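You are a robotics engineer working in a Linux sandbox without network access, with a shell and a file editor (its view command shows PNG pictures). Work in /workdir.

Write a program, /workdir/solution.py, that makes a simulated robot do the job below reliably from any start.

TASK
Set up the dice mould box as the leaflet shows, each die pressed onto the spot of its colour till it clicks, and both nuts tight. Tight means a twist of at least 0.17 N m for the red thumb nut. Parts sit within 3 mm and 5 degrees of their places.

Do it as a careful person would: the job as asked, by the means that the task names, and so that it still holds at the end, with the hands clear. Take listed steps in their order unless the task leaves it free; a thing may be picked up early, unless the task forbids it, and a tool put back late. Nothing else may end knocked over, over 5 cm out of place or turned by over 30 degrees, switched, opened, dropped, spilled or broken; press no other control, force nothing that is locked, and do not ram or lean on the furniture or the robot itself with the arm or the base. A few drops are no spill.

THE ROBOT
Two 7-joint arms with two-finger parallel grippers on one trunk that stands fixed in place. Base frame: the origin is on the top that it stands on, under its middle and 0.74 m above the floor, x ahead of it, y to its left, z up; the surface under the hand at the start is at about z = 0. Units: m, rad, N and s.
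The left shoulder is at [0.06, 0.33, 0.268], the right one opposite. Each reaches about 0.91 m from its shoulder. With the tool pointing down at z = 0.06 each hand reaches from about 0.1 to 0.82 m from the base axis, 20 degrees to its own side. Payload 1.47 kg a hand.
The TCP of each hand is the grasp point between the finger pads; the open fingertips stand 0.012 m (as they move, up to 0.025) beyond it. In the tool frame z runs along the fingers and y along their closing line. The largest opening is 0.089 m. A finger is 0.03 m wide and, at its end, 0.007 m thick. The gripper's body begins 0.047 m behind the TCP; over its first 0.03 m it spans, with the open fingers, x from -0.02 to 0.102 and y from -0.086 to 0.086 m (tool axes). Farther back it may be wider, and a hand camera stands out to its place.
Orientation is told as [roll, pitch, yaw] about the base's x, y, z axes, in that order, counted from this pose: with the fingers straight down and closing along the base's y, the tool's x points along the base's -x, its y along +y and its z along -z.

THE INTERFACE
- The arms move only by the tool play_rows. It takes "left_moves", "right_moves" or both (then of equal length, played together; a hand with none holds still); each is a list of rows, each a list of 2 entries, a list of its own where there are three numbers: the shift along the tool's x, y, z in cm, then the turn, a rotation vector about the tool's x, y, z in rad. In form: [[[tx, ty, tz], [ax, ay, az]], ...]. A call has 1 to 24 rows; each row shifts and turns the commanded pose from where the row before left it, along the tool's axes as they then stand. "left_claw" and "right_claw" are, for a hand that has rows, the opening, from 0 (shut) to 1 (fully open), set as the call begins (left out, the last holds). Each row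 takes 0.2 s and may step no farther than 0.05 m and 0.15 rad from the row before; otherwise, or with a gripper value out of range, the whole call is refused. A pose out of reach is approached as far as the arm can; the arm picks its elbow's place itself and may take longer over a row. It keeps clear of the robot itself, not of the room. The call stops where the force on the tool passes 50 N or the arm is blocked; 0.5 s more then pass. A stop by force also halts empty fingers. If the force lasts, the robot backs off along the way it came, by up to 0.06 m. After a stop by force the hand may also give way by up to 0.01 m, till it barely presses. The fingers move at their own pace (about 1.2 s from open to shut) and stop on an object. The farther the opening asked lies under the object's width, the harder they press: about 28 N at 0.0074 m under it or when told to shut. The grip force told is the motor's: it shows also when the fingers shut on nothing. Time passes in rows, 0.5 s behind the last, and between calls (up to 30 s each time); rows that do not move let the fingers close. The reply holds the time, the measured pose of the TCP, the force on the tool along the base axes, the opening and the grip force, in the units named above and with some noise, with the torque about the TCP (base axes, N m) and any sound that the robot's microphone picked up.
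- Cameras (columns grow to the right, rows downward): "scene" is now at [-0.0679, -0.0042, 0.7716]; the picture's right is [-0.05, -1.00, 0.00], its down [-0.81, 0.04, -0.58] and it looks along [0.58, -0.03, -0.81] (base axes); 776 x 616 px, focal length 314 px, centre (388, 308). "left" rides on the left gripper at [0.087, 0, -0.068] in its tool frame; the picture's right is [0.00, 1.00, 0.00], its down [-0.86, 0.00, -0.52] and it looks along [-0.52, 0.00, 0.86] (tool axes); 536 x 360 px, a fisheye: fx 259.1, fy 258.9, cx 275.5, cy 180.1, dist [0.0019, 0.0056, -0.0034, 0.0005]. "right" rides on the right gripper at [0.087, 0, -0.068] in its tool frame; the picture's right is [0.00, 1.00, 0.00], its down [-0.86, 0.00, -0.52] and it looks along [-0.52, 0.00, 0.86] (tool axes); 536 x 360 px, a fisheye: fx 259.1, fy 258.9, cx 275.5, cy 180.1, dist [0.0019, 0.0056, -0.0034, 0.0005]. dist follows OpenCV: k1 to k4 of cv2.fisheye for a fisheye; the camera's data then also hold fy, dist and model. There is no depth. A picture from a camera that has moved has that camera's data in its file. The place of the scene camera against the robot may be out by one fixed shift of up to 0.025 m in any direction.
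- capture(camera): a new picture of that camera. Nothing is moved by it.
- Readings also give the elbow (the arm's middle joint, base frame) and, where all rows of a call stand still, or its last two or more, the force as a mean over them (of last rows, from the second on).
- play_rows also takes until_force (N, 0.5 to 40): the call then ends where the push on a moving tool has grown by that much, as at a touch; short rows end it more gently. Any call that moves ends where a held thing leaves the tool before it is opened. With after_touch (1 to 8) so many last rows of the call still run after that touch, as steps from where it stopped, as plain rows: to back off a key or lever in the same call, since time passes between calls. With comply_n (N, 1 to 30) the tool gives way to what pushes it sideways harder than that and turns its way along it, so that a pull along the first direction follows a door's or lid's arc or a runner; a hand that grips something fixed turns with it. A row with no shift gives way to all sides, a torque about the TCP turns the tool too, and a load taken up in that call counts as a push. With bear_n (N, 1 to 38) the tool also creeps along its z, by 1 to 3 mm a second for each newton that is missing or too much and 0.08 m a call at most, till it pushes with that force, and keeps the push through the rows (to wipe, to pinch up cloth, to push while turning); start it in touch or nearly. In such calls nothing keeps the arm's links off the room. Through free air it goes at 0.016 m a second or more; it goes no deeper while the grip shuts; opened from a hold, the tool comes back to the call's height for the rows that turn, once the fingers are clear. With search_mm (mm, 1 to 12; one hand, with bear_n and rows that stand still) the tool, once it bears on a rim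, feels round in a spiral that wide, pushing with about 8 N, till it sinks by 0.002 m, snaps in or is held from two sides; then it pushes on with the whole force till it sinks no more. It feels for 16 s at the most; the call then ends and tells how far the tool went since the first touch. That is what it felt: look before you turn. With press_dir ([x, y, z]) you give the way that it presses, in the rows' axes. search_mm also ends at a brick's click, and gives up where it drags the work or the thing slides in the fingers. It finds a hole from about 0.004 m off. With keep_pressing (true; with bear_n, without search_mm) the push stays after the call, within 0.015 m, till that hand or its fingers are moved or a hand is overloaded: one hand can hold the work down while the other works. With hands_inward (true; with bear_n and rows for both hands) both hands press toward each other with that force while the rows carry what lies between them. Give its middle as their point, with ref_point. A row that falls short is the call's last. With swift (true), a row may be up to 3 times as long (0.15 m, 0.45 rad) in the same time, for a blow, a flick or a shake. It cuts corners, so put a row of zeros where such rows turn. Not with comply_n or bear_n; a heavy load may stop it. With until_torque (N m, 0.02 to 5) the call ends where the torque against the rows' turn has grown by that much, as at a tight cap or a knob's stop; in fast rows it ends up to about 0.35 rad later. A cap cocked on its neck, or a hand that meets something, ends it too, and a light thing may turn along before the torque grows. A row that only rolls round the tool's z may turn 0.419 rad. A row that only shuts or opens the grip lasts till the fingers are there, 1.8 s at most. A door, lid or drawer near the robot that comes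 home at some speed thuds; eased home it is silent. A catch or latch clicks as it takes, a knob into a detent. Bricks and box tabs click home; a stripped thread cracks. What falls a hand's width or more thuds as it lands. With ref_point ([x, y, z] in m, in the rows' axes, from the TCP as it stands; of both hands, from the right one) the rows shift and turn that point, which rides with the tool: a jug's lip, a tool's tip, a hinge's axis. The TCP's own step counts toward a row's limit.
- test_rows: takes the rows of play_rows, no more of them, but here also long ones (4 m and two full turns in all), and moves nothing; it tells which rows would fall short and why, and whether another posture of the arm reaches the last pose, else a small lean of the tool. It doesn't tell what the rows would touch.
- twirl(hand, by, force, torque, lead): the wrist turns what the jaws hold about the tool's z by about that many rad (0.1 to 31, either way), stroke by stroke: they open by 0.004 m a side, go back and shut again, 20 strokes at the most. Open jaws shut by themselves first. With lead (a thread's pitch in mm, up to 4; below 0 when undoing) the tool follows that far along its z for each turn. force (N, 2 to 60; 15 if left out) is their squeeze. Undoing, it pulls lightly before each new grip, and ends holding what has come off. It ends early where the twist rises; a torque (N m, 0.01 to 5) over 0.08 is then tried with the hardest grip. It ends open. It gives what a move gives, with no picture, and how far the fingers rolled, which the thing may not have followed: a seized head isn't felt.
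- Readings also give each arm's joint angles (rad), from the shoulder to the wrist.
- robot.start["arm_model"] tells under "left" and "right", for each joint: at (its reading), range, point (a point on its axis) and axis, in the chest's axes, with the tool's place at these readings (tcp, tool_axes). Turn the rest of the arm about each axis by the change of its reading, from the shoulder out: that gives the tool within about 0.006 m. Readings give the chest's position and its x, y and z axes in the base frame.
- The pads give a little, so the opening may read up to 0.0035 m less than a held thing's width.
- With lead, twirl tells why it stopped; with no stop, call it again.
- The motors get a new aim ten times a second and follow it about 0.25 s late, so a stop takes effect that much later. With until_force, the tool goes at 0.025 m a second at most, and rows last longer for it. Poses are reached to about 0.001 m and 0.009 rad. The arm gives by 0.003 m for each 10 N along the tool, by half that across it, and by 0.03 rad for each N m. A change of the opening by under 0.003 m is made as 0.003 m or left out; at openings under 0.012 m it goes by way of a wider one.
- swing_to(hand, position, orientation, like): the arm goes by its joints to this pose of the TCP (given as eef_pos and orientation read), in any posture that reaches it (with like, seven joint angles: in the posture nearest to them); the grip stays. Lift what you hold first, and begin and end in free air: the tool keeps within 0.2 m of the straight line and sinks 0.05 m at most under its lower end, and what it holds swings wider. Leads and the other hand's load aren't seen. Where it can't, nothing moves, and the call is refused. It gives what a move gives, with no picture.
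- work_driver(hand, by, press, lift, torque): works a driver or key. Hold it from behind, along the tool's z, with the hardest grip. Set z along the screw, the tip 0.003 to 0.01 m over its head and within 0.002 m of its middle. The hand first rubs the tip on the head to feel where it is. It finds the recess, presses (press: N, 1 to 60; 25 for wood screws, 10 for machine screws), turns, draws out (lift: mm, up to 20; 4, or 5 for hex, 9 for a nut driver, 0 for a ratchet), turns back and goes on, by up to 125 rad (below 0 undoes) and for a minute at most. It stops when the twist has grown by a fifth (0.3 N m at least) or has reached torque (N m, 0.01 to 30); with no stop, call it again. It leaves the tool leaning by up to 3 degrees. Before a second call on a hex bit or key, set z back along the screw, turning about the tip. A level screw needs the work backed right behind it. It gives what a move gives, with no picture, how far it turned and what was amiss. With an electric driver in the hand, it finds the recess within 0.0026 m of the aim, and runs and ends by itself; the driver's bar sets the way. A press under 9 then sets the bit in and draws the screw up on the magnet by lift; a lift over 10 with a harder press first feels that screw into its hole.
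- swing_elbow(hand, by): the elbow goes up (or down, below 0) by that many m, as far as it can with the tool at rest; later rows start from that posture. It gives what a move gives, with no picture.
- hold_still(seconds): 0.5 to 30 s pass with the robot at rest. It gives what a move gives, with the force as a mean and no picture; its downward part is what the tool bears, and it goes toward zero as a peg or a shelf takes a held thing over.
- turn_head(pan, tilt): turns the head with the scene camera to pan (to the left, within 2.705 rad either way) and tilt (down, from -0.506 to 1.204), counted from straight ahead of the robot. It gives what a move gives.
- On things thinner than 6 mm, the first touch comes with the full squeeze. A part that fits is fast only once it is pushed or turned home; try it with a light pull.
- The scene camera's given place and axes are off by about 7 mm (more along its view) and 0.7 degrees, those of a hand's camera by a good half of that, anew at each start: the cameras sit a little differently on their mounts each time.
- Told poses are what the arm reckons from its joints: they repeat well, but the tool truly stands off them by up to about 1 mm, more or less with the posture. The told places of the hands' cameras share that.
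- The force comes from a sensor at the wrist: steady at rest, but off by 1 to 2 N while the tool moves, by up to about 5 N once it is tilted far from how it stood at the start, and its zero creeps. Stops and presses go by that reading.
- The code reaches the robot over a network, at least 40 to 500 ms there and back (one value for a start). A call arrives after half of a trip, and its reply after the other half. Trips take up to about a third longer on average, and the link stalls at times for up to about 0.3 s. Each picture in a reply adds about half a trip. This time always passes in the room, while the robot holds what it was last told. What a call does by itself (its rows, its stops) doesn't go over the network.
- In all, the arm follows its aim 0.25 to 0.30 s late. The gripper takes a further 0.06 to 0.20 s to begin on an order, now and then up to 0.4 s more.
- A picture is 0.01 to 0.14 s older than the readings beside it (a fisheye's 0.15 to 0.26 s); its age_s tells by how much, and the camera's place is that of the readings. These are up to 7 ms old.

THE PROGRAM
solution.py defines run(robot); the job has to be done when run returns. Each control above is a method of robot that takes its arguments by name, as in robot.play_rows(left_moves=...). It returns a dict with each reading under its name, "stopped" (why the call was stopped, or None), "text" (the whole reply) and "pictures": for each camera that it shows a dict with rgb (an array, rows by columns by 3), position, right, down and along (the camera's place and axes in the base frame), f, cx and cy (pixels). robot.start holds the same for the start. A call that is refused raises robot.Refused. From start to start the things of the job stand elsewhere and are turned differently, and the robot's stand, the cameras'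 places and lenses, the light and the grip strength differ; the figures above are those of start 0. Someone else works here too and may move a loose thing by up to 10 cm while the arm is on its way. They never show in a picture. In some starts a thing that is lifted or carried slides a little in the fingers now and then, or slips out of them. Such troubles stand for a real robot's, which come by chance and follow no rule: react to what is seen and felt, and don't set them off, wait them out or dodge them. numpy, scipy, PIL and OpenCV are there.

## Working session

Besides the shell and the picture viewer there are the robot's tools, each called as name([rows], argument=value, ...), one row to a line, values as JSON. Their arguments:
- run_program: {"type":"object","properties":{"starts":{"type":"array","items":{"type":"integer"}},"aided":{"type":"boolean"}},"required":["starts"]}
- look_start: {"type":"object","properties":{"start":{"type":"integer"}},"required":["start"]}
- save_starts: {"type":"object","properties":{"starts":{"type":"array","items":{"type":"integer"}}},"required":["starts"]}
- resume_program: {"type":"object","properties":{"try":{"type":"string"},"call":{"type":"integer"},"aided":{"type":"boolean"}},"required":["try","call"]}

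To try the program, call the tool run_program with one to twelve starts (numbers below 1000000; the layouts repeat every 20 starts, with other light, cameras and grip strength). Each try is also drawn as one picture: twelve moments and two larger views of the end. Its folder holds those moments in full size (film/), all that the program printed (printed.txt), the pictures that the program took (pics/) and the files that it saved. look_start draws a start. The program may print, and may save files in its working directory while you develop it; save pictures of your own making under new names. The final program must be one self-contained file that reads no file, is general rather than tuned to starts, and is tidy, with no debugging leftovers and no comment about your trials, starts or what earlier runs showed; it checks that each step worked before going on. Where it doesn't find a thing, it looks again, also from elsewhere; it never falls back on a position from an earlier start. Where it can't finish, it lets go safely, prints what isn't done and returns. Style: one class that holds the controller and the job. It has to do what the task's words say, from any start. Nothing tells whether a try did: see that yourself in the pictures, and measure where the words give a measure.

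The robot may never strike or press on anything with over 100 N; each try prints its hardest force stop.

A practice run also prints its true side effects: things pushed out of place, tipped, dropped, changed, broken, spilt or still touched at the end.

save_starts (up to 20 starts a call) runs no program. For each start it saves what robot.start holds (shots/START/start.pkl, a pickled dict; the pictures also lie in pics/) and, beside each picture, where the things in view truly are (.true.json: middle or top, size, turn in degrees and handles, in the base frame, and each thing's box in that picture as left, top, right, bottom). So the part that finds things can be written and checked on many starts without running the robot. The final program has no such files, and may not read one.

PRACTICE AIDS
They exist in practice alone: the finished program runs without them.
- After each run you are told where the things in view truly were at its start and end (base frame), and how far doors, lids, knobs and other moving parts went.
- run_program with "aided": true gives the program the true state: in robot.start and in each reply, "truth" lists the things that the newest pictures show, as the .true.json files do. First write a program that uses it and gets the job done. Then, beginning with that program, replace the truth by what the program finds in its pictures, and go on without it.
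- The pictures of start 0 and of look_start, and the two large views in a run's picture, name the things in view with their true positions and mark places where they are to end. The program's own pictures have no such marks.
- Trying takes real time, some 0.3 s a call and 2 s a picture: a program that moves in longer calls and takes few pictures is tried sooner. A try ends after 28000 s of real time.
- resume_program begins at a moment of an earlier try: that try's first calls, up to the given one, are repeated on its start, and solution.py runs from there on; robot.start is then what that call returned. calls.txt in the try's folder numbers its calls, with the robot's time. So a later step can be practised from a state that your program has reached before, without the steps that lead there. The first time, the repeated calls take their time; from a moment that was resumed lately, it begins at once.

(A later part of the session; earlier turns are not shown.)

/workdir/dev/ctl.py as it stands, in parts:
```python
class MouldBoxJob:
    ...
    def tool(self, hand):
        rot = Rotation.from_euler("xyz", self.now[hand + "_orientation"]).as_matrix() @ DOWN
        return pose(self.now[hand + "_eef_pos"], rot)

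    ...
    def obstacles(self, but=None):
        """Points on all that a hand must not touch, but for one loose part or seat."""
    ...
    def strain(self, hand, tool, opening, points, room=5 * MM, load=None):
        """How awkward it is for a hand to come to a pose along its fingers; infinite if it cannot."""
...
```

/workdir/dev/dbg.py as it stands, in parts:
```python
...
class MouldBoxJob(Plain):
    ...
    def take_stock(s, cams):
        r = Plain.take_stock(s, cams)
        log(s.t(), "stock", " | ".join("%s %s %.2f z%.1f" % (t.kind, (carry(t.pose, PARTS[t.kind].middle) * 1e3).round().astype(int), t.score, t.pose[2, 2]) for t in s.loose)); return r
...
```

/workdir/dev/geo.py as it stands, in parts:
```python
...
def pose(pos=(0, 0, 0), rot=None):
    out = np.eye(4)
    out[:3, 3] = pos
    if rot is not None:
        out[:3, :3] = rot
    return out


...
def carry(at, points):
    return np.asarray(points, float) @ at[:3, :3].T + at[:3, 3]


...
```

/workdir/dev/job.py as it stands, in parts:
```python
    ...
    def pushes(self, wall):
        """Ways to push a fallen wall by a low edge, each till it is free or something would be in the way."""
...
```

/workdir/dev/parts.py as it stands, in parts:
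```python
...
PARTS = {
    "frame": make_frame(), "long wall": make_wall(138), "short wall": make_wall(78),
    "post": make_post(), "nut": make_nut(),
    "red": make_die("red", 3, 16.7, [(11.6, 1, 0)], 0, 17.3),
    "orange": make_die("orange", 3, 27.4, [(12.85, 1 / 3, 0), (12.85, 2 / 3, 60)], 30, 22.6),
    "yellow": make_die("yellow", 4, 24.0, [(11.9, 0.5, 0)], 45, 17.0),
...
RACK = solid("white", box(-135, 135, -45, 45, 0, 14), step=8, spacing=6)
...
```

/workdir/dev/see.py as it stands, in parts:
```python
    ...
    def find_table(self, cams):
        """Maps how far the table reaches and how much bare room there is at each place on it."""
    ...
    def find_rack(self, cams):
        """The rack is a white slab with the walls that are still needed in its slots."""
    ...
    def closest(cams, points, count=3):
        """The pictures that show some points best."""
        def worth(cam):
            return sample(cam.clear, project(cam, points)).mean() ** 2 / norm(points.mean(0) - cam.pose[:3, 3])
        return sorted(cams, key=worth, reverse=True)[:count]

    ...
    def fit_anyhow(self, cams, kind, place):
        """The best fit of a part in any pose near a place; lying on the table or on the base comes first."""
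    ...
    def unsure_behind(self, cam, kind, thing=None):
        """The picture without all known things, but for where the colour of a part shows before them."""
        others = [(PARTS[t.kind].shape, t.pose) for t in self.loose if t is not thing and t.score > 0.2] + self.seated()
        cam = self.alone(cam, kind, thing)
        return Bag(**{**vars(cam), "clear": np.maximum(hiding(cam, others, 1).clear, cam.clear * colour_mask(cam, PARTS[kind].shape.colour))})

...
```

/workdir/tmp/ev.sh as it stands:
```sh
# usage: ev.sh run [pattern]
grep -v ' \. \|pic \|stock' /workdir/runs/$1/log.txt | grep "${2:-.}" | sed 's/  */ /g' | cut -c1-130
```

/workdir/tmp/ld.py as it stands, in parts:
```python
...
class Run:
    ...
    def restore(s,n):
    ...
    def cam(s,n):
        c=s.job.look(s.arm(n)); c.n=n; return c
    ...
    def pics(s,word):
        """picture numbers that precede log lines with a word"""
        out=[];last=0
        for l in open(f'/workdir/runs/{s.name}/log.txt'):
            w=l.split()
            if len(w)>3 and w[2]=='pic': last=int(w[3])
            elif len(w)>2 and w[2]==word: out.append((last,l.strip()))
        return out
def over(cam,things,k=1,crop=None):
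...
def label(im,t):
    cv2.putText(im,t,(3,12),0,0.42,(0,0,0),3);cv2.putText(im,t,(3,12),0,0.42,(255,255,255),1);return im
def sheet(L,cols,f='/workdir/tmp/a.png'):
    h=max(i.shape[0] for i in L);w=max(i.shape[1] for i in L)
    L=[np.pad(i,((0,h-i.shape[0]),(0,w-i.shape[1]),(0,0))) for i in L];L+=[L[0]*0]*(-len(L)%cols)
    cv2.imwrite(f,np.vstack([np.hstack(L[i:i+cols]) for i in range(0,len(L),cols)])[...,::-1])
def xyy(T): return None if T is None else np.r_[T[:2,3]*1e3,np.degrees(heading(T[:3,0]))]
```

resume_program(try="031_start80", call=724, aided=true)

```text
start 80: the program ran to its end; ended at 1944 s after 423 calls; force stops 0; side effects: none; picture: runs/035_start80/film.png
truly, at the start (base frame, m): mould base middle [0.526, 0.01, 0.044], turned -150.0 degrees; grooved post middle [0.364, 0.166, 0.029], turned 78.0 degrees; grooved post middle [0.596, 0.255, 0.029], turned -12.0 degrees; grooved post middle [0.338, 0.214, 0.029], turned 29.0 degrees; grooved post middle [0.541, 0.184, 0.029], turned -93.0 degrees; long acrylic wall middle [0.433, 0.275, 0.03], turned 89.0 degrees; long acrylic wall middle [0.489, 0.274, 0.03], turned 89.0 degrees; short acrylic wall middle [0.436, 0.41, 0.03], turned 89.0 degrees; short acrylic wall middle [0.492, 0.409, 0.03], turned 89.0 degrees; clamp frame middle [0.435, -0.3, 0.005], turned 88.0 degrees; red four-sided die middle [0.336, -0.128, 0.006], turned 6.0 degrees; orange six-sided die middle [0.613, -0.339, 0.01], turned -174.0 degrees; yellow eight-sided die middle [0.528, -0.232, 0.009], turned 177.0 degrees; green ten-sided die middle [0.664, -0.368, 0.01], turned -130.0 degrees; pink percentile die middle [0.552, -0.325, 0.01], turned -15.0 degrees; blue twelve-sided die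 middle [0.566, -0.173, 0.01], turned 177.0 degrees
truly, at the end (base frame, m): mould base middle [0.526, 0.01, 0.044], turned -150.0 degrees; grooved post middle [0.483, -0.066, 0.036], turned 30.0 degrees; grooved post middle [0.568, 0.087, 0.036], turned -60.0 degrees; grooved post middle [0.613, 0.009, 0.036], turned 29.0 degrees; grooved post middle [0.438, 0.012, 0.036], turned -150.0 degrees; long acrylic wall middle [0.504, 0.05, 0.039], turned 30.0 degrees; long acrylic wall middle [0.547, -0.029, 0.039], turned -150.0 degrees; short acrylic wall middle [0.414, 0.411, 0.014], turned 89.0 degrees; short acrylic wall middle [0.462, -0.028, 0.039], turned -60.0 degrees; clamp frame middle [0.435, -0.3, 0.005], turned 88.0 degrees; red four-sided die middle [0.577, 0.02, 0.03], turned -81.0 degrees; orange six-sided die middle [0.548, 0.003, 0.035], turned -138.0 degrees; yellow eight-sided die middle [0.521, -0.013, 0.033], turned -34.0 degrees; green ten-sided die middle [0.493, -0.029, 0.033], turned -126.0 degrees; pink percentile die middle [0.547, 0.041, 0.033], turned -114.0 degrees; blue twelve-sided die middle [0.518, 0.024, 0.033], turned 153.0 degrees
Setback: resumed
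Setback: no short wall part is in reach
Setback: no short wall part is in reach
Setback: the short wall part is not where it was
Setback: no short wall part is in reach
Setback: the short wall part is not where it was
Setback: no short wall part is in reach
Not done: the short wall part, the frame part, the nut part, the nut part, tightening the nuts.
t=1944 calls=423 pics=87 cpu=45 mem=236
```

```bash
cd /workdir && sh tmp/ev.sh 035_start80 "hunt\|shove\|!! fill\|inspect\|choose"; grep stock runs/035_start80/log.txt | cut -c1-110; grep -B4 -A2 "force=6" runs/035_start80/log.txt | sed 's/  */ /g' | cut -c1-170
```

```text
 51 1383.5 choose short wall left True 3.4 [429.2 413.4 64.9] open 20
 59 1396.4 inspect short wall 0.47 [-14.9 -5.2 -28.3] truth [-2.3 2.8 11.8]
 59 1396.4 !! fill no short wall part is in reach
 107 1460.3 hunt short wall 
 123 1494.2 hunt -> True
 123 1494.2 shove short wall
 123 1494.2 shove -> False
 123 1494.2 !! fill no short wall part is in reach
 168 1555.0 choose short wall left True 6.4 [429.7 413.9 64.9] open 20
 177 1571.7 inspect short wall 0.26 [ 1.3 -5.6 2. ] truth [-19. 2.7 -18.4]
 177 1571.7 !! fill the short wall part is not where it was
 225 1640.7 hunt short wall 
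 241 1672.6 hunt -> True
 241 1672.6 shove short wall
 248 1691.4 shove -> True
 293 1752.6 hunt short wall 
 309 1784.8 hunt -> True
 309 1784.8 shove short wall
 309 1784.8 shove -> False
 309 1784.8 !! fill no short wall part is in reach
 354 1843.7 choose short wall left True 10.4 [429. 413.5 65. ] open 20
 362 1857.1 inspect short wall 0.21 [ -9.9 -6.1 -27.6] truth [-5.1 3.6 12. ]
 362 1857.1 !! fill the short wall part is not where it was
 411 1923.2 choose short wall left True 13.2 [429.6 419.2 63.7] open 20
 419 1936.7 inspect short wall 0.35 [-12.3 -10.3 -25.5] truth [-3.2 7.9 10.2]
 419 1936.7 !! fill no short wall part is in reach
  50 1383.5   stock frame [ 435 -300    5] 0.85 z1.0 | short wall [429 413  30] 0.21 z1.0 | nut [541 427   7] 
 107 1460.3   stock frame [ 436 -300    5] 0.85 z1.0 | short wall [430 413  30] 0.18 z1.0 | nut [541 427   7] 
 167 1555.0   stock frame [ 436 -300    5] 0.82 z1.0 | short wall [430 414  29] 0.21 z1.0 | nut [541 427   7] 
 225 1640.7   stock frame [ 436 -300    5] 0.84 z1.0 | short wall [430 414  30] 0.20 z1.0 | nut [541 427   7] 
 293 1752.6     stock frame [ 436 -300    5] 0.85 z1.0 | short wall [429 414  29] 0.27 z1.0 | nut [541 427   7
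 353 1843.7   stock frame [ 436 -300    5] 0.85 z1.0 | short wall [429 413  30] 0.25 z1.0 | nut [541 427   7] 
 410 1923.2   stock frame [ 436 -300    5] 0.84 z1.0 | short wall [429 413  29] 0.26 z1.0 | nut [541 427   7] 
 242 1678.3 . swing l 0 [369.9 410.3 359.5] F [-0.4 0.9 0.2] w59.7 q-0.2,-0.5,-0.0,2.1,-0.0,1.5
 244 1682.4 . play_ l 13 _claw=0 [375.8 412.3 66.1] F [-0.2 0.8 0.2] w0.0 
 245 1686.1 . play_ l 13 force=5 [376.1 412.4 26.1] F [0. 0.8 0.2] w0.0 
 246 1688.0 . play_ l 9 force=2 [376.1 412.9 24.7] F [0.1 1. 0.4] w0.0 stopped in row 5 (left hand): the force on the tool changed by as much as was asked; the commanded 
 247 1690.0 . play_ l 6 force=6 [384.7 413.1 25.3] F [0.1 0.8 0.2] w0.0 stopped in row 5 (left hand): the force on the tool changed by as much as was asked; the commanded
 248 1691.4 . play_ l 2 [384.2 412. 65. ] F [-0.2 0.7 0.3] w0.0 
 248 1691.4 shove -> True
```

```bash
cd /workdir && cat > tmp/t1.py <<'E'
exec(open('/workdir/tmp/ld.py').read())
r=Run('035_start80'); L=[]; kind='short wall'; part=PARTS[kind]
H=[n for n,l in r.pics('hunt') if 'short wall' in l]; print(H)
for n0 in H[:1]:
    j=r.restore(n0+1); far=[r.cam(m) for m in range(n0-9,n0+1)]
    j.find_table(far); j.find_rack(far); j.take_stock(far); j.loose=[t for t in j.loose if t.kind!=kind]
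    first=np.array([.41,.41,.012]); print('rack',xyy(j.rack),'leaflet',xyy(j.leaflet))
    near=[j.unsure_behind(c,kind) for c in [r.cam(m) for m in range(n0+1,n0+4)]+j.closest(far,first[None],1)]
    f=j.fit_anyhow(near,kind,first); print('fit %.2f'%f.score,carry(f.pose,part.middle)*1e3,f.pose[:3,1]*10)
    L+=[label(over(c,[(part.shape,f.pose),(RACK,j.rack)],2,(first,110)),str(c.n)) for c in near]
    w=Bag(kind=kind,pose=f.pose,score=f.score,rests=None); j.loose.append(w); P=j.obstacles(w)
    t=time.time()
    for p in j.pushes(w): print(p.tool[:3,3]*1e3,p.tool[:2,0],p.shift*1e3,'%.1f'%p.cost,np.array([j.strain('left',at,0,P) for at in (p.tool,pose(p.shift)@p.tool)]))
    print(time.time()-t)
sheet(L,4)
E
OMP_NUM_THREADS=1 timeout 400 python tmp/t1.py
```

```text
[22, 47, 60]
rack [461.5 326.2  88.8] leaflet [299.6  19.8  -2.6]
fit 0.63 [412.7 411.9  12.6] [-4.8  0.1  8.8]
1.0099480152130127
```

View /workdir/tmp/a.png

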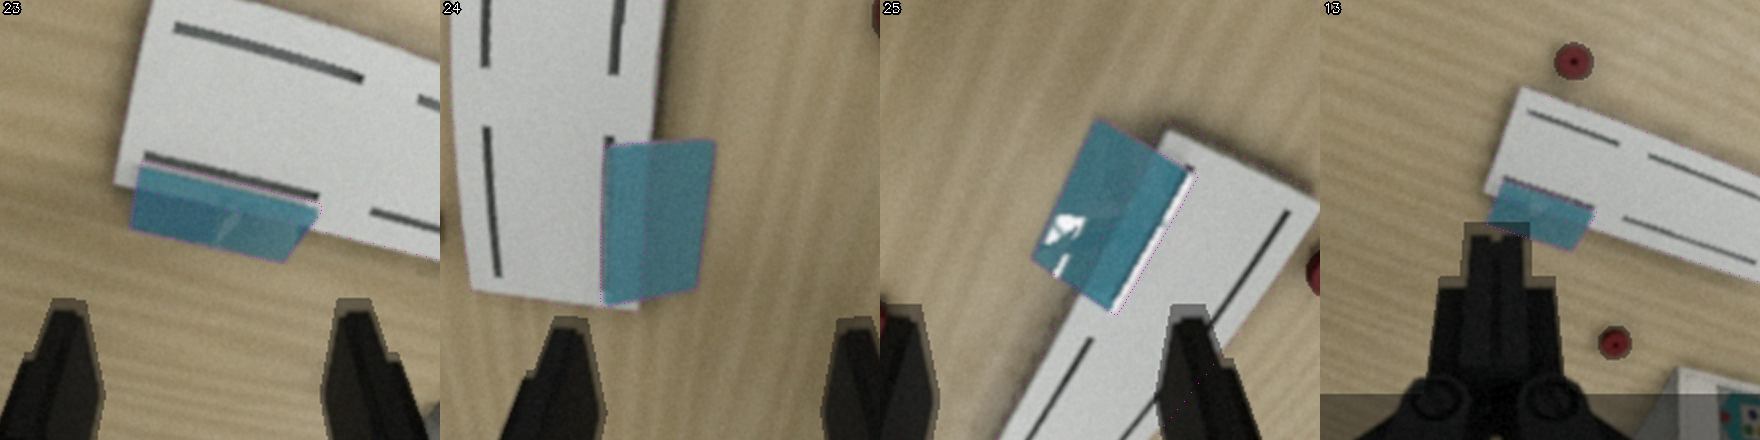

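```bash
cd /workdir && wc -l dev/*.py && cat dev/mk.sh && cat dev/job.py
```

```text
   312 dev/ctl.py
   101 dev/dbg.py
   124 dev/geo.py
   586 dev/job.py
   170 dev/parts.py
    36 dev/probe.py
    14 dev/resume.py
   398 dev/see.py
     4 dev/stop.py
   254 dev/vis.py
  1999 total
#!/bin/sh
# usage: mk.sh [debug files...]
cd /workdir/dev; cat geo.py vis.py parts.py ctl.py see.py job.py "$@" > /workdir/solution.py; python -m py_compile /workdir/solution.py && wc -l /workdir/solution.py
    # ------------------------------------------------------------------ choosing

    @staticmethod
    def grasps(thing):
        """Ways to take a part: a grip that is ready for its seat if it stands upright, and pinches from above."""
        part = PARTS[thing.kind]
        at = max((thing.pose @ flip for flip in part.flips), key=lambda at: at[2, 2])
        upright, pinches, ways = bool(at[2, 2] > 0.8), part.pinches, []
        if upright:
            ways = [Bag(kind=thing.kind, tool=at @ grip, hold=inv(grip), width=part.width, ready=True, upright=True,
                        cost=40 * (1 + grip[2, 2])) for grip in part.grips]
            pinches = [(carry(grip, UP * (finger_tip(part.width) - 8 * MM)), grip[:3, 1], part.width, 4) for grip in part.grips]
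        floor, rot = carry(at, part.shape.points)[:, 2].min(), at[:3, :3]
        for (point, across, width, cost), sign, lean in itertools.product(pinches, (1, -1)[:2 - upright], (0.3, -0.3, 0)[:3 - upright]):
            line = sign * (rot @ across if across is not None else unit(np.cross(rot[:, 2], UP + 0.01 * rot[:, 0])))
            if abs(line[2]) < 0.6:
                along = turn(line * lean) @ unit(line * line[2] - UP)
                tool = pose(carry(at, point), np.c_[np.cross(line, along), line, along])
                tips = carry(tool, grid((-15 * MM, 15 * MM), (-width / 2 - 0.012, width / 2 + 0.012), (0,)))
                depth = min(8 * MM, (tips[:, 2].min() - floor - MM) / -along[2])
                tool = backed(tool, finger_tip(width) - depth)
                behind = carry(inv(tool) @ at, part.middle)[0] < -2 * MM
                passes = box_gap(gripper_boxes(width + 8 * MM)[:2], carry(inv(tool) @ at, part.shape.cloud)) > 0
                if passes and depth > min(0.15 * width, carry(at, point)[2] - floor - 1.5 * MM):
                    ways.append(Bag(kind=thing.kind, tool=tool, hold=inv(tool) @ at, width=width, ready=False,
                                    upright=upright, cost=cost + 2 * abs(lean) + 0.8 * behind))
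        return ways

    @staticmethod
    def rough_grasps(thing):
        """Ways to take a small part anyhow, only to bring it to a better place."""
        part, ways = PARTS[thing.kind], []
        cloud, middle = carry(thing.pose, part.shape.cloud), carry(thing.pose, part.middle)
        floor = cloud[:, 2].min()
        for yaw, lean in itertools.product(np.arange(16) * np.pi / 8, (0, 0.35, -0.35, 0.65, -0.65)):
            tool = pose(middle, turn(UP * yaw) @ turn(LEFT * lean) @ DOWN) @ pose(-AHEAD * 14 * MM * lean)
            local = carry(inv(tool), cloud)
            sides = local[abs(local[:, 0]) < 15 * MM, 1]
            width, lowest = np.ptp(sides), tool[2, 3] - 15 * MM * abs(np.sin(lean))
            depth = min(5 * MM, (lowest - floor - MM) / np.cos(lean))
            tool = tool @ pose([0, sides.min() + width / 2, depth - finger_tip(width)])
            if width < 0.05 and depth > 0:
                ways.append(Bag(kind=thing.kind, tool=tool, hold=inv(tool) @ thing.pose, width=width, ready=False,
                                upright=True, cost=4 + abs(lean) + 100 * width))
        return ways

    def seating(self, hand, seat, hold, points):
        """The easiest of a part's like poses in its seat for a hand that holds it so."""
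        part = PARTS[seat.kind]
        costs = [self.strain(hand, self.base @ seat.pose @ spin @ inv(hold), part.width + 6 * MM, points) for spin in part.spins]
        return Bag(cost=min(costs), goal=seat.pose @ part.spins[np.argmin(costs)])

    def ways(self, seat, thing, hands):
        """The ways for some hands to fetch a part for a seat, each with its cost; rough ones only if all else is awkward."""
        part, everything, points, ways = PARTS[seat.kind], self.obstacles(), self.obstacles(thing), []
        reach = {(hand, k): min(self.seating(hand, seat, inv(grip), everything).cost, 8)
                 for hand in HANDS for k, grip in enumerate(part.grips if seat.kind == "frame" else part.grips[:1])}
        for grasps in (self.grasps, self.rough_grasps):
            for (k, way), hand, play in itertools.product(enumerate(grasps(thing)), hands, (16, 8)):
                onward = reach.get((hand, k), reach[hand, 0]) if way.ready else 3 + reach[OTHER[hand], 0]
                shift, angle = apart(self.tool(hand), way.tool)
                cost = way.cost + onward + 0.5 * (play < 16) + shift + 0.25 * angle + 2 * max(0.4 - thing.score, 0)
                cost += self.strain(hand, way.tool, way.width + play * MM, points)
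                cost += sum(2.5 + 2 * (apart(tool, way.tool)[1] < 0.2) for tool in self.misses if apart(tool, way.tool)[0] < 0.015)
                ways.append(Bag(**{**vars(way), "cost": cost}, thing=thing, hand=hand, opening=way.width + play * MM,
                                weighed=way.upright))
            if norm(part.shape.points).max() > 0.06 or any(way.cost < AWKWARD for way in ways):
                break
        return ways

    def choose(self, seat, things, hands):
        """The easiest way to fetch one of some parts for a seat, a fallen one first; the other hand is then parked."""
        ways = [way for thing in things for way in self.ways(seat, thing, hands)]
        for way in ways if not all(thing.rests for thing in things) else ():
            way.cost += AWKWARD * bool(way.thing.rests)
        while min((way.cost for way in ways), default=np.inf) < 35:
            way = min(ways, key=lambda way: way.cost)
            if not way.weighed:
                way.cost, way.weighed = way.cost + 5 * (not self.second_grips(way)[1]), True
            elif self.barred(way.hand, way.tool):
                way.cost = np.inf
            else:
                return way
        raise RuntimeError(f"no {seat.kind} part is in reach")

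    def room_at(self, x, y):
        """How far the table is bare round a point."""
        return self.free_table[abs(MAP_X - x).argmin(), abs(MAP_Y - y).argmin()]

    def second_grips(self, load):
        """The end of a held part that is the freer, and the grips on it that clear the hand, each with a cost."""
        part = PARTS[load.kind]
        cloud = np.vstack([self.hand_cloud(load.width + extra) for extra in (0, 12 * MM)])
        gaps = np.array([[box_gap(gripper_boxes(part.width + 12 * MM), carry(inv(load.hold @ flip @ grip), cloud))
                          for grip in part.grips] for flip in part.flips])
        flip, gaps = part.flips[gaps.max(1).argmax()], gaps[gaps.max(1).argmax()]
        return flip, [(grip, 1.5 * max(1 - gap / (4 * MM), 0) + 10 * (1 + grip[2, 2])) for grip, gap in zip(part.grips, gaps) if gap > 0.3 * MM]

    def plan_meeting(self, giver):
        """Where a hand offers its load, and the other's grip on it; None if the hands would clash."""
        taker, load = OTHER[giver], self.arms[giver].load
        part, points = PARTS[load.kind], self.obstacles()
        flip, grips = self.second_grips(load)
        if not grips:
            return None
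        facing = (load.hold @ flip @ part.grips[0])[:3, 2]
        across = unit(UP - facing)
        side = unit(np.cross(UP + facing - 0.05 * AHEAD, across))
        here, middle = self.tool(giver)[:3, 3], carry(load.hold, part.middle)
        places = [(2 * norm(here[:2] - (x, y)) + 25 * max(0.07 - self.room_at(x, y), 0), x, y)
                  for x in np.arange(0.24, 0.66, 0.05) for y in np.arange(-0.45, 0.46, 0.05)]
        options = sorted((cost + 9 * z + 0.6 * abs(yaw) + 0.7 * abs(roll), x, y, z, yaw, roll) for cost, x, y in places
                         for z in (0.045, 0.075, 0.11, 0.17) for yaw in (0, 0.4, -0.4, 0.8, -0.8) for roll in (0, 0.4, -0.4, 1.57, -1.57))
        best, tried = Bag(cost=9), 0
        for cost, x, y, z, yaw, roll in options:
            if cost > best.cost - 0.9 or tried > (200 if best.cost < 9 else 3000):
                break
            rot = (turn(UP * (yaw - SIDE[giver] * np.pi / 2)) @ turn(AHEAD * (np.pi + roll))
                   @ np.array([across, side, np.cross(across, side)]))
            offer = pose((x, y, z) - rot @ middle, rot)
            second = offer @ load.hold @ flip
            if all(norm(tool[:3, 3] - 0.3 * tool[:3, 2] - self.arms[hand].points[0]) < 0.72
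                   for hand, tool in ((giver, offer), (taker, second @ grips[0][0]))):
                tried += 1
                cost += self.strain(giver, offer, load.width + 12 * MM, points, 20 * MM, load)
                for grip, squeeze in grips if cost < best.cost else ():
                    total = cost + squeeze + self.strain(taker, second @ grip, part.width + 12 * MM, points, 20 * MM)
                    if total < best.cost:
                        best = Bag(cost=total, offer=offer, flip=flip, grip=grip)
        return best if best.cost < 9 else None

    def pushes(self, wall):
        """Ways to push a fallen wall by a low edge, each till it is free or something would be in the way."""
        part, points = PARTS[wall.kind], self.obstacles(wall)
        cloud, middle = carry(wall.pose, part.shape.cloud), carry(wall.pose, part.middle)
        shadow, normal = KDTree(cloud[:, :2]), wall.pose[:3, 1] * np.sign(wall.pose[2, 1])

        def near(shift, margin=3 * MM):
            return shadow.query((points - shift)[:, :2], distance_upper_bound=margin)[0] < margin

        for axis, sign, yaw, aside in itertools.product((0, 2), (1, -1), range(4), (0, 5 * MM, -5 * MM)):
            way = unit(sign * wall.pose[:3, axis] * [1, 1, 0])
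            along = (cloud - middle) @ way
            floor = cloud[along < along.min() + 5 * MM, 2].min()
            spot = middle * [1, 1, 0] + (along.min() - (21, 13)[yaw % 2] * MM) * way + aside * np.cross(UP, way)
            tool, shift = tool_down(spot + UP * (floor + finger_tip(0) + 3 * MM), heading(way) + yaw * np.pi / 2), 0 * way
            while (norm(shift) < 0.18 and self.clearance(pose(shift) @ tool, 0, points) > MM and near(shift, 0.025).any()
                   and not (near(shift) & ~near(0) & ((points - shift - middle) @ normal > MM)).any()):
                shift = shift + 4 * MM * way
            if norm(shift) > 0.015 and floor < cloud[:, 2].min() + 3 * MM:
                yield Bag(tool=tool, shift=shift - 4 * MM * way, cost=8 * norm(shift) + 60 * abs(aside) - 0.5 * (yaw % 2))

    # ------------------------------------------------------------------ handling

    def approach(self, hand, tool):
        """Brings the open fingers round a part, and gives up if they meet anything on the way."""
        if self.move(hand, tool, 4 * MM, until_force=5):
            if apart(self.tool(hand), tool)[0] > 7 * MM:
                self.move(hand, backed(self.arms[hand].aim, 0.03))
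                raise RuntimeError("the fingers met something")
            self.sink(hand, tool, 3)
            self.move(hand, backed(self.arms[hand].aim, MM))

    def sink(self, hand, target, force, step=1.5 * MM):
        """Goes slowly towards a pose till a touch; tells whether there was one."""
        start = self.arms[hand].aim
        count = int(apart(start, target)[0] / step) + 1
        poses = [pose(point, target[:3, :3]) for point in np.linspace(start[:3, 3], target[:3, 3], count + 1)[1:]]
        return self.play(hand, poses, until_force=force)

    def take(self, hand, way):
        """Shuts the fingers on a part and notes how it sits in them."""
        opening = self.arms[hand].opening
        self.grip(hand, 0)
        if not 0.6 * min(way.width, 0.02 if way.upright else 1) < self.width(hand) < way.width + 3.5 * MM:
            self.let_go(hand, opening)
            raise RuntimeError(f"the fingers did not get the {way.kind} part")
        off = inv(self.tool(hand)) @ way.tool
        hold = pose(off[:3, 3] * [1, 0, 1], turn(turn_vec(off[:3, :3]) * LEFT)) @ way.hold
        self.arms[hand].load = Bag(kind=way.kind, hold=hold, width=self.width(hand), ready=way.ready,
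                                   upright=way.upright, taken=way.tool)

    def let_go(self, hand, opening, back=0.05):
        self.arms[hand].load = None
        self.grip(hand, opening)
        self.move(hand, backed(self.arms[hand].aim, back), 0.02)

    def fetch(self, seat):
        """Picks up a part for a seat; gives the hand that holds it. A grasp that fails is avoided later."""
        way = self.choose(seat, self.things(seat.kind), HANDS)
        hand, thing = way.hand, way.thing
        try:
            if "wall" in thing.kind and way.upright and not thing.views:
                sides = [backed(way.tool, 0.06) @ pose(LEFT * side) for side in (0.07, -0.07)]
                side = min(sides, key=lambda view: self.strain(hand, view, way.opening, self.obstacles(), 20 * MM))
                thing.views = [self.alone(self.look_from(hand, side, way.opening), thing.kind, thing)]
            for _ in range(3):
                view = backed(way.tool, 0.05)
                self.travel(hand, view, way.opening)
                self.inspect(hand, thing)
                way = self.choose(seat, [thing], [hand])
                shift, angle = apart(view, backed(way.tool, 0.05))
                if shift < 10 * MM and angle < 0.4:
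                    break
            self.move(hand, backed(way.tool, 0.04), opening=way.opening)
            self.approach(hand, way.tool)
            if np.ptp(carry(thing.pose, PARTS[thing.kind].shape.points)[:, 2]) < 8 * MM:
                self.grip(hand, way.width + 5 * MM)
                self.sink(hand, raised(self.arms[hand].aim, -3 * MM), 2, 0.7 * MM)
            self.take(hand, way)
        except RuntimeError:
            self.misses.append(way.tool)
            self.failures += 1
            raise
        self.loose, self.failures = [other for other in self.loose if other is not thing], 0
        return hand

    def shove(self, wall):
        """Pushes a wall whose edges the fingers cannot get round into a new place; tells whether it did."""
        points, best = self.obstacles(wall), Bag(cost=15)
        for push, hand in itertools.product(self.pushes(wall), HANDS):
            cost = push.cost + max(self.strain(hand, at, 0, points) for at in (push.tool, pose(push.shift) @ push.tool))
            cost += 4 * sum(apart(tool, push.tool)[0] < 0.015 for tool in self.misses)
            best = Bag(cost=cost, push=push, hand=hand) if cost < best.cost else best
        if best.cost == 15:
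            return False
        hand, push = best.hand, best.push
        self.misses.append(push.tool)
        self.park(OTHER[hand])
        self.travel(hand, raised(push.tool, 0.04), 0.0)
< truncated lines 246-312 >
...IVE * UP, 0, 0, 0]
        for _ in range(10):
            push = self.force(hand) - zero
            if self.clicks > clicks or push[2] > most - 2 or self.tool(hand)[2, 3] < start[2, 3] - 6 * MM:
                break
            step = -min(7, most - push[2]) * give + np.r_[1.5 * TOOL_GIVE * push[:2], 0, 0, 0, 0]
            if self.play(hand, [pose(arm.aim[:3, 3] + step[:3], turn(step[3:]) @ arm.aim[:3, :3])] * 2, expect="blocked"):
                break
        self.move(hand, pose(self.tool(hand)[:3, 3], start[:3, :3]), 6 * MM)

    def feel_top(self, hand, kind, place, above):
        """Touches the top of a part in its seat with the fingertips; gives how far it stands above where it should."""
        opening, level = PARTS[kind].crown
        tool = tool_down(place[:3, 3] + UP * (level + finger_tip(opening)), heading(self.tool(hand)[:3, 1]) - np.pi / 2)
        self.move(hand, raised(tool, above + 0.012), opening=opening)
        self.grip(hand, opening)
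        touched = self.sink(hand, raised(tool, -8 * MM), 3)
        return self.tool(hand)[2, 3] - tool[2, 3] if touched else -np.inf

    def slot_in(self, hand, tool, entry):
        """Lowers a wall into its grooves. It pecks round for them, since a dragging wall would upset the posts."""
        for shift in np.array([(0, 0), (0, 0.7), (0, -0.7), (1.1, 0), (-1.1, 0), (0, 1.5), (0, -1.5)]) * MM:
            start = raised(tool @ pose([*shift, 0]), entry + 5 * MM)
            if self.move(hand, start, 4 * MM, until_force=4):
                return False
            self.trim(hand, start)
            bottom = raised(self.arms[hand].aim, -entry - 8 * MM)
            if not self.sink(hand, raised(bottom, entry - 4 * MM), 3):
                self.sink(hand, bottom, 5, 2.5 * MM)
            if self.tool(hand)[2, 3] - tool[2, 3] < entry / 2:
                return True
            self.lift(hand, start[2, 3] - self.tool(hand)[2, 3], 6 * MM)
        return False

    def lower_in(self, hand, tool, entry):
        """Lowers a part into its seat, feeling for the mouth if it lands on the rim; tells whether it went in."""
        def height():
            return self.tool(hand)[2, 3] - tool[2, 3]

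        clicks, width, near = self.clicks, self.width(hand), (1.2 if self.arms[hand].load.kind == "nut" else 3.3) * MM
        if self.move(hand, raised(tool, entry + 5 * MM), 4 * MM, until_force=5):
            return False
        self.trim(hand, raised(tool, entry + 5 * MM))
        bottom = raised(self.arms[hand].aim, -entry - 5 * MM)
        touched = self.sink(hand, raised(bottom, max(entry - 8 * MM, -3 * MM)), 4)
        for _ in range(3):
            if not touched:
                here = self.arms[hand].aim
                self.sink(hand, raised(here, bottom[2, 3] - 3 * MM - here[2, 3]), 5, 2.5 * MM)
            before = height()
            if before < near or self.clicks > clicks:
                break
            held = self.play(hand, [self.arms[hand].aim] * 2, expect="", bear_n=8, search_mm=3)
            self.arms[hand].aim, touched = self.tool(hand), False
            if abs(self.width(hand) - width) > 1.5 * MM:
                return self.clicks > clicks
            if before - height() < MM:
                return held and before < 4.5 * MM
        return -4.5 * MM < height() < near or self.clicks > clicks

    def insert(self, hand, seat, goal):
        """Brings the load over its seat, looks at both and lowers it in; gives the hand's pose for it."""
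        part, load, wall = PARTS[seat.kind], self.arms[hand].load, "wall" in seat.kind
        hover = 0.045 if seat.kind in SPOTS else part.entry + 0.022
        self.travel(hand, raised(self.base @ goal @ inv(load.hold), hover))
        seat.tried = True
        for attempt in range(3):
            cam = self.look(hand)
            if not self.refit_base([cam]):
                raise RuntimeError("the base is not where it was")
            if wall or not self.refit_load(hand, [cam]) or attempt:
                cams = [cam] + self.side_view(hand)
                if not self.refit_load(hand, cams) and cams[1:]:
                    raise RuntimeError(f"the {seat.kind} part sits askew in the fingers")
            tool = self.base @ goal @ inv(load.hold)
            if (self.slot_in if wall else self.lower_in)(hand, tool, part.entry):
                return tool
            self.move(hand, raised(tool, hover), 0.015)
        raise RuntimeError(f"the {seat.kind} part does not go into its seat")

    def put_in(self, hand, seat):
        """Sets the load into its seat. A die is home once it has clicked, whatever happens next."""
        load, clicks, die = self.arms[hand].load, self.clicks, seat.kind in SPOTS
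        goal = self.seating(hand, seat, load.hold, self.obstacles()).goal
        try:
            tool = self.insert(hand, seat, goal)
            if die and self.clicks == clicks:
                self.press(hand, 20)
            above = max(self.tool(hand)[2, 3] - tool[2, 3], 0)
            place = pose([*(self.tool(hand) @ load.hold)[:2, 3], goal[2, 3]])
            self.let_go(hand, max(load.width + 6 * MM, 12 * MM), 0.035)
        finally:
            if die and self.clicks > clicks:
                seat.filled = goal
        self.bring_home(hand, seat, goal, place, above)

    def probe(self, seat):
        """Finds out whether a part that went missing on its way into a seat is in there after all."""
        part, place = PARTS[seat.kind], self.base @ seat.pose
        hand, grip = self.reach_for(seat, place, part.width + 6 * MM)
        self.travel(hand, raised(place @ grip, max(0.045, part.entry + 0.022)), part.width + 6 * MM)
        self.bring_home(hand, seat, seat.pose, place, part.entry)

    def reach_for(self, seat, place, opening):
        """The hand and the grip that get at a part in its seat best; the other hand is parked."""
        points = self.obstacles(seat)
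        hand, grip = min(itertools.product(HANDS, PARTS[seat.kind].grips),
                         key=lambda way: self.strain(way[0], place @ way[1], opening, points) + 40 * way[1][2, 2])
        self.park(OTHER[hand])
        return hand, grip

    def bring_home(self, hand, seat, goal, place, above):
        """Sees to it that a part which stands at a place, at most so far above its seat, is home."""
        clicks, die, seat.tried = self.clicks, seat.kind in SPOTS, False
        try:
            if seat.filled is None and (self.snap_home if die else self.press_home)(hand, seat, place, above):
                seat.filled = goal
        finally:
            if die and self.clicks > clicks:
                seat.filled = goal
        self.lift(hand, 0.03)
        if seat.filled is None:
            raise RuntimeError(f"the {seat.kind} part is not home")

    def snap_home(self, hand, seat, place, above):
        """Presses a die that has not clicked yet harder than a grip could, its point caught between the fingertips."""
        clicks = self.clicks
        for force in (38, 42, 45):
            there = abs(self.feel_top(hand, seat.kind, place, above) + MM) < 3.3 * MM
            if there and self.clicks == clicks:
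                self.press(hand, force)
            self.let_go(hand, 18 * MM, 0.015)
            if self.clicks > clicks or not there:
                return self.clicks > clicks
        self.lift(hand, 0.02)
        seat.doubtful = self.die_is_on(hand, seat)
        return seat.doubtful

    def press_home(self, hand, seat, place, above):
        """Tells whether a part that was let go is home, after pressing it down with the fingertips if need be."""
        if seat.kind == "frame":
            self.lift(hand, 0.05)
            return self.frame_is_on([self.look(hand)])
        if seat.kind == "nut":
            return abs(self.feel_top(hand, seat.kind, place, above)) < 2.5 * MM
        before = np.inf
        for _ in range(4):
            height = self.feel_top(hand, seat.kind, place, above)
            if not 0 < height < before - 0.3 * MM:
                break
            self.press(hand, 12)
            before = above = height
        return -4 * MM < height < 1.5 * MM

    def fill(self, seat):
        """Takes a part to a seat, or as near as a place on the table from where it can go on."""
        things = self.things(seat.kind)
        if seat.tried and seat.kind != "frame" and len(things) < self.needed(seat.kind):
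            return self.probe(seat)
        fallen = [thing for thing in things if "wall" in seat.kind and abs(thing.pose[2, 1]) > 0.5]
        if fallen and all(way.cost > AWKWARD for thing in things for way in self.ways(seat, thing, HANDS)) and any(map(self.shove, fallen)):
            return self.survey(seat.kind, wary=True)
        hand = self.fetch(seat)
        for passes in range(3):
            load = self.arms[hand].load
            if load.ready and self.seating(hand, seat, load.hold, self.obstacles()).cost < 12:
                return self.put_in(hand, seat)
            meeting = passes < 2 and (not load.upright or "wall" in seat.kind) and self.plan_meeting(hand)
            if not meeting:
                self.misses.append(load.taken)
                return self.set_down(hand)
            self.hand_over(hand, meeting)
            hand = OTHER[hand]

    def turn_nut(self, seat, turns):
        """Turns a nut down by at most so many turns; gives the turns made and whether it came tight."""
        hand, grip = self.reach_for(seat, self.base @ seat.filled, 0.04)
        self.travel(hand, raised(self.base @ seat.filled @ grip, 0.045), 0.04)
        cam = self.look(hand)
        in_place = self.refit_base([cam], 3)
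        found = fit([self.alone(cam, "nut", seat)], [PARTS["nut"].shape], self.base @ seat.filled, (2, 2, 0.3, 0, 0, 0))
        if found.score < 0.25:
            seat.filled = None if in_place else seat.filled
            raise RuntimeError("a nut is not on its rod" if in_place else "the base is not where it was")
        self.move(hand, raised(found.pose @ grip, 0.015))
        self.trim(hand, raised(found.pose @ grip, 0.015))
        self.approach(hand, raised(self.arms[hand].aim, -0.015))
        made, stop = 0, ""
        while turns - made > 0.05 and not stop:
            stop = self.call("twirl", hand=hand, by=min(turns - made, 3) * 2 * np.pi, force=15, torque=NUT_TORQUE, lead=THREAD_PITCH)
            made += max(self.now["fingers rolled"] / 2 / np.pi, 0 if stop else 0.1)
        self.arms[hand].aim = self.tool(hand)
        seat.filled = raised(seat.filled, max(-made * THREAD_PITCH * MM, seat.pose[2, 3] - seat.filled[2, 3] - THREAD_LENGTH * MM))
        self.let_go(hand, 0.04, 0.03)
        return made, "torque asked" in stop or any(float(twist) > NUT_LEAST for twist in re.findall(r"about ([\d.]+) N m", stop))

    def tighten(self):
        """Runs one nut nearly down, so that the other cannot lever the frame up, then tightens them in turn."""
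        first, second = self.steps[-1]
        if first.filled[2, 3] > first.pose[2, 3] - MM:
            self.turn_nut(first, THREAD_LENGTH / THREAD_PITCH - 1)
        firm = 0
        for seat in (second, first) * 3:
            made, tight = self.turn_nut(seat, 9)
            if not tight:
                raise RuntimeError("a nut does not come tight")
            firm = firm + 1 if made < 0.25 else 1
            if firm > 1 and seat is second or firm > 2:
                break
        self.tight = True

    # ------------------------------------------------------------------ the job

    def get_ready(self):
        """Finds the base and the leaflet, and calibrates both cameras."""
        for hand in HANDS:
            self.lift(hand, 0.37 - self.tool(hand)[2, 3], opening=0.0)
        for hand in HANDS:
            self.swing(hand, self.station(hand, *PARK))
        cams = []
        for stations in (STATIONS, MORE_STATIONS):
            cams += self.tour(stations)
            self.find_leaflet(cams)
            self.find_base(cams)
            if self.base is not None and self.leaflet is not None:
                break
        if self.base is None:
            raise RuntimeError("the base cannot be found")
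        for hand in HANDS:
            cams += self.calibrate(hand, cams)
            self.park(hand)
        self.survey(self.seats[0].kind, [self.without_fingers(self.mounted(cam)) for cam in cams])

    def free_hands(self):
        """Backs out of a block, sets down what the hands hold and parks them."""
        for hand, arm in self.arms.items():
            arm.aim, retreat, arm.retreat = self.tool(hand), arm.retreat, None
            if arm.load and self.width(hand) < 0.6 * arm.load.width:
                arm.load = None
            if retreat is not None:
                self.move(hand, retreat, 0.015)
        if all(arm.load for arm in self.arms.values()):
            giver = max(HANDS, key=lambda hand: not self.arms[hand].load.ready)
            self.let_go(giver, self.arms[giver].load.width + 12 * MM)
        for hand in sorted(HANDS, key=lambda hand: self.arms[hand].load is not None):
            arm = self.arms[hand]
            if arm.aim[2, 3] < 0.2 and self.in_reach(hand, [backed(arm.aim, 0.04)]):
                self.move(hand, backed(arm.aim, 0.04), 0.015)
            if arm.load:
                self.set_down(hand)
            self.park(hand)

    def give_up(self):
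        """Leaves the hands empty and clear as best it can."""
        for _ in range(3):
            try:
                return self.free_hands()
            except RuntimeError as setback:
                print("Setback:", setback)

    def next_seat(self):
        return next((seat for seat in self.seats if seat.filled is None), None)

    def work(self):
        """Does the leaflet's steps in their order; after a setback it looks at everything afresh."""
        rounds, troubled = 0, False
        while not self.tight and rounds < sum(seat.filled is not None for seat in self.seats) + SPARE_ROUNDS:
            seat, rounds = self.next_seat(), rounds + 1
            try:
                if self.free_table is None:
                    self.get_ready()
                elif troubled:
                    self.free_hands()
                    wary, self.failures = self.failures > 1, self.failures % 2
                    self.survey(seat.kind if seat else "nut", wary=wary)
                    seat = self.next_seat()
                troubled = False
                self.fill(seat) if seat else self.tighten()
            except RuntimeError as setback:
                print("Setback:", setback)
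                troubled = True
        self.give_up()
        missing = [f"the {seat.kind} part" for seat in self.seats if seat.filled is None]
        missing += [f"the click of the {seat.kind} die" for seat in self.seats if seat.doubtful]
        missing += ["tightening the nuts"] * (not self.tight)
        print(f"Not done: {', '.join(missing)}." if missing else "Done.")


def run(robot):
    MouldBoxJob(robot).work()
```

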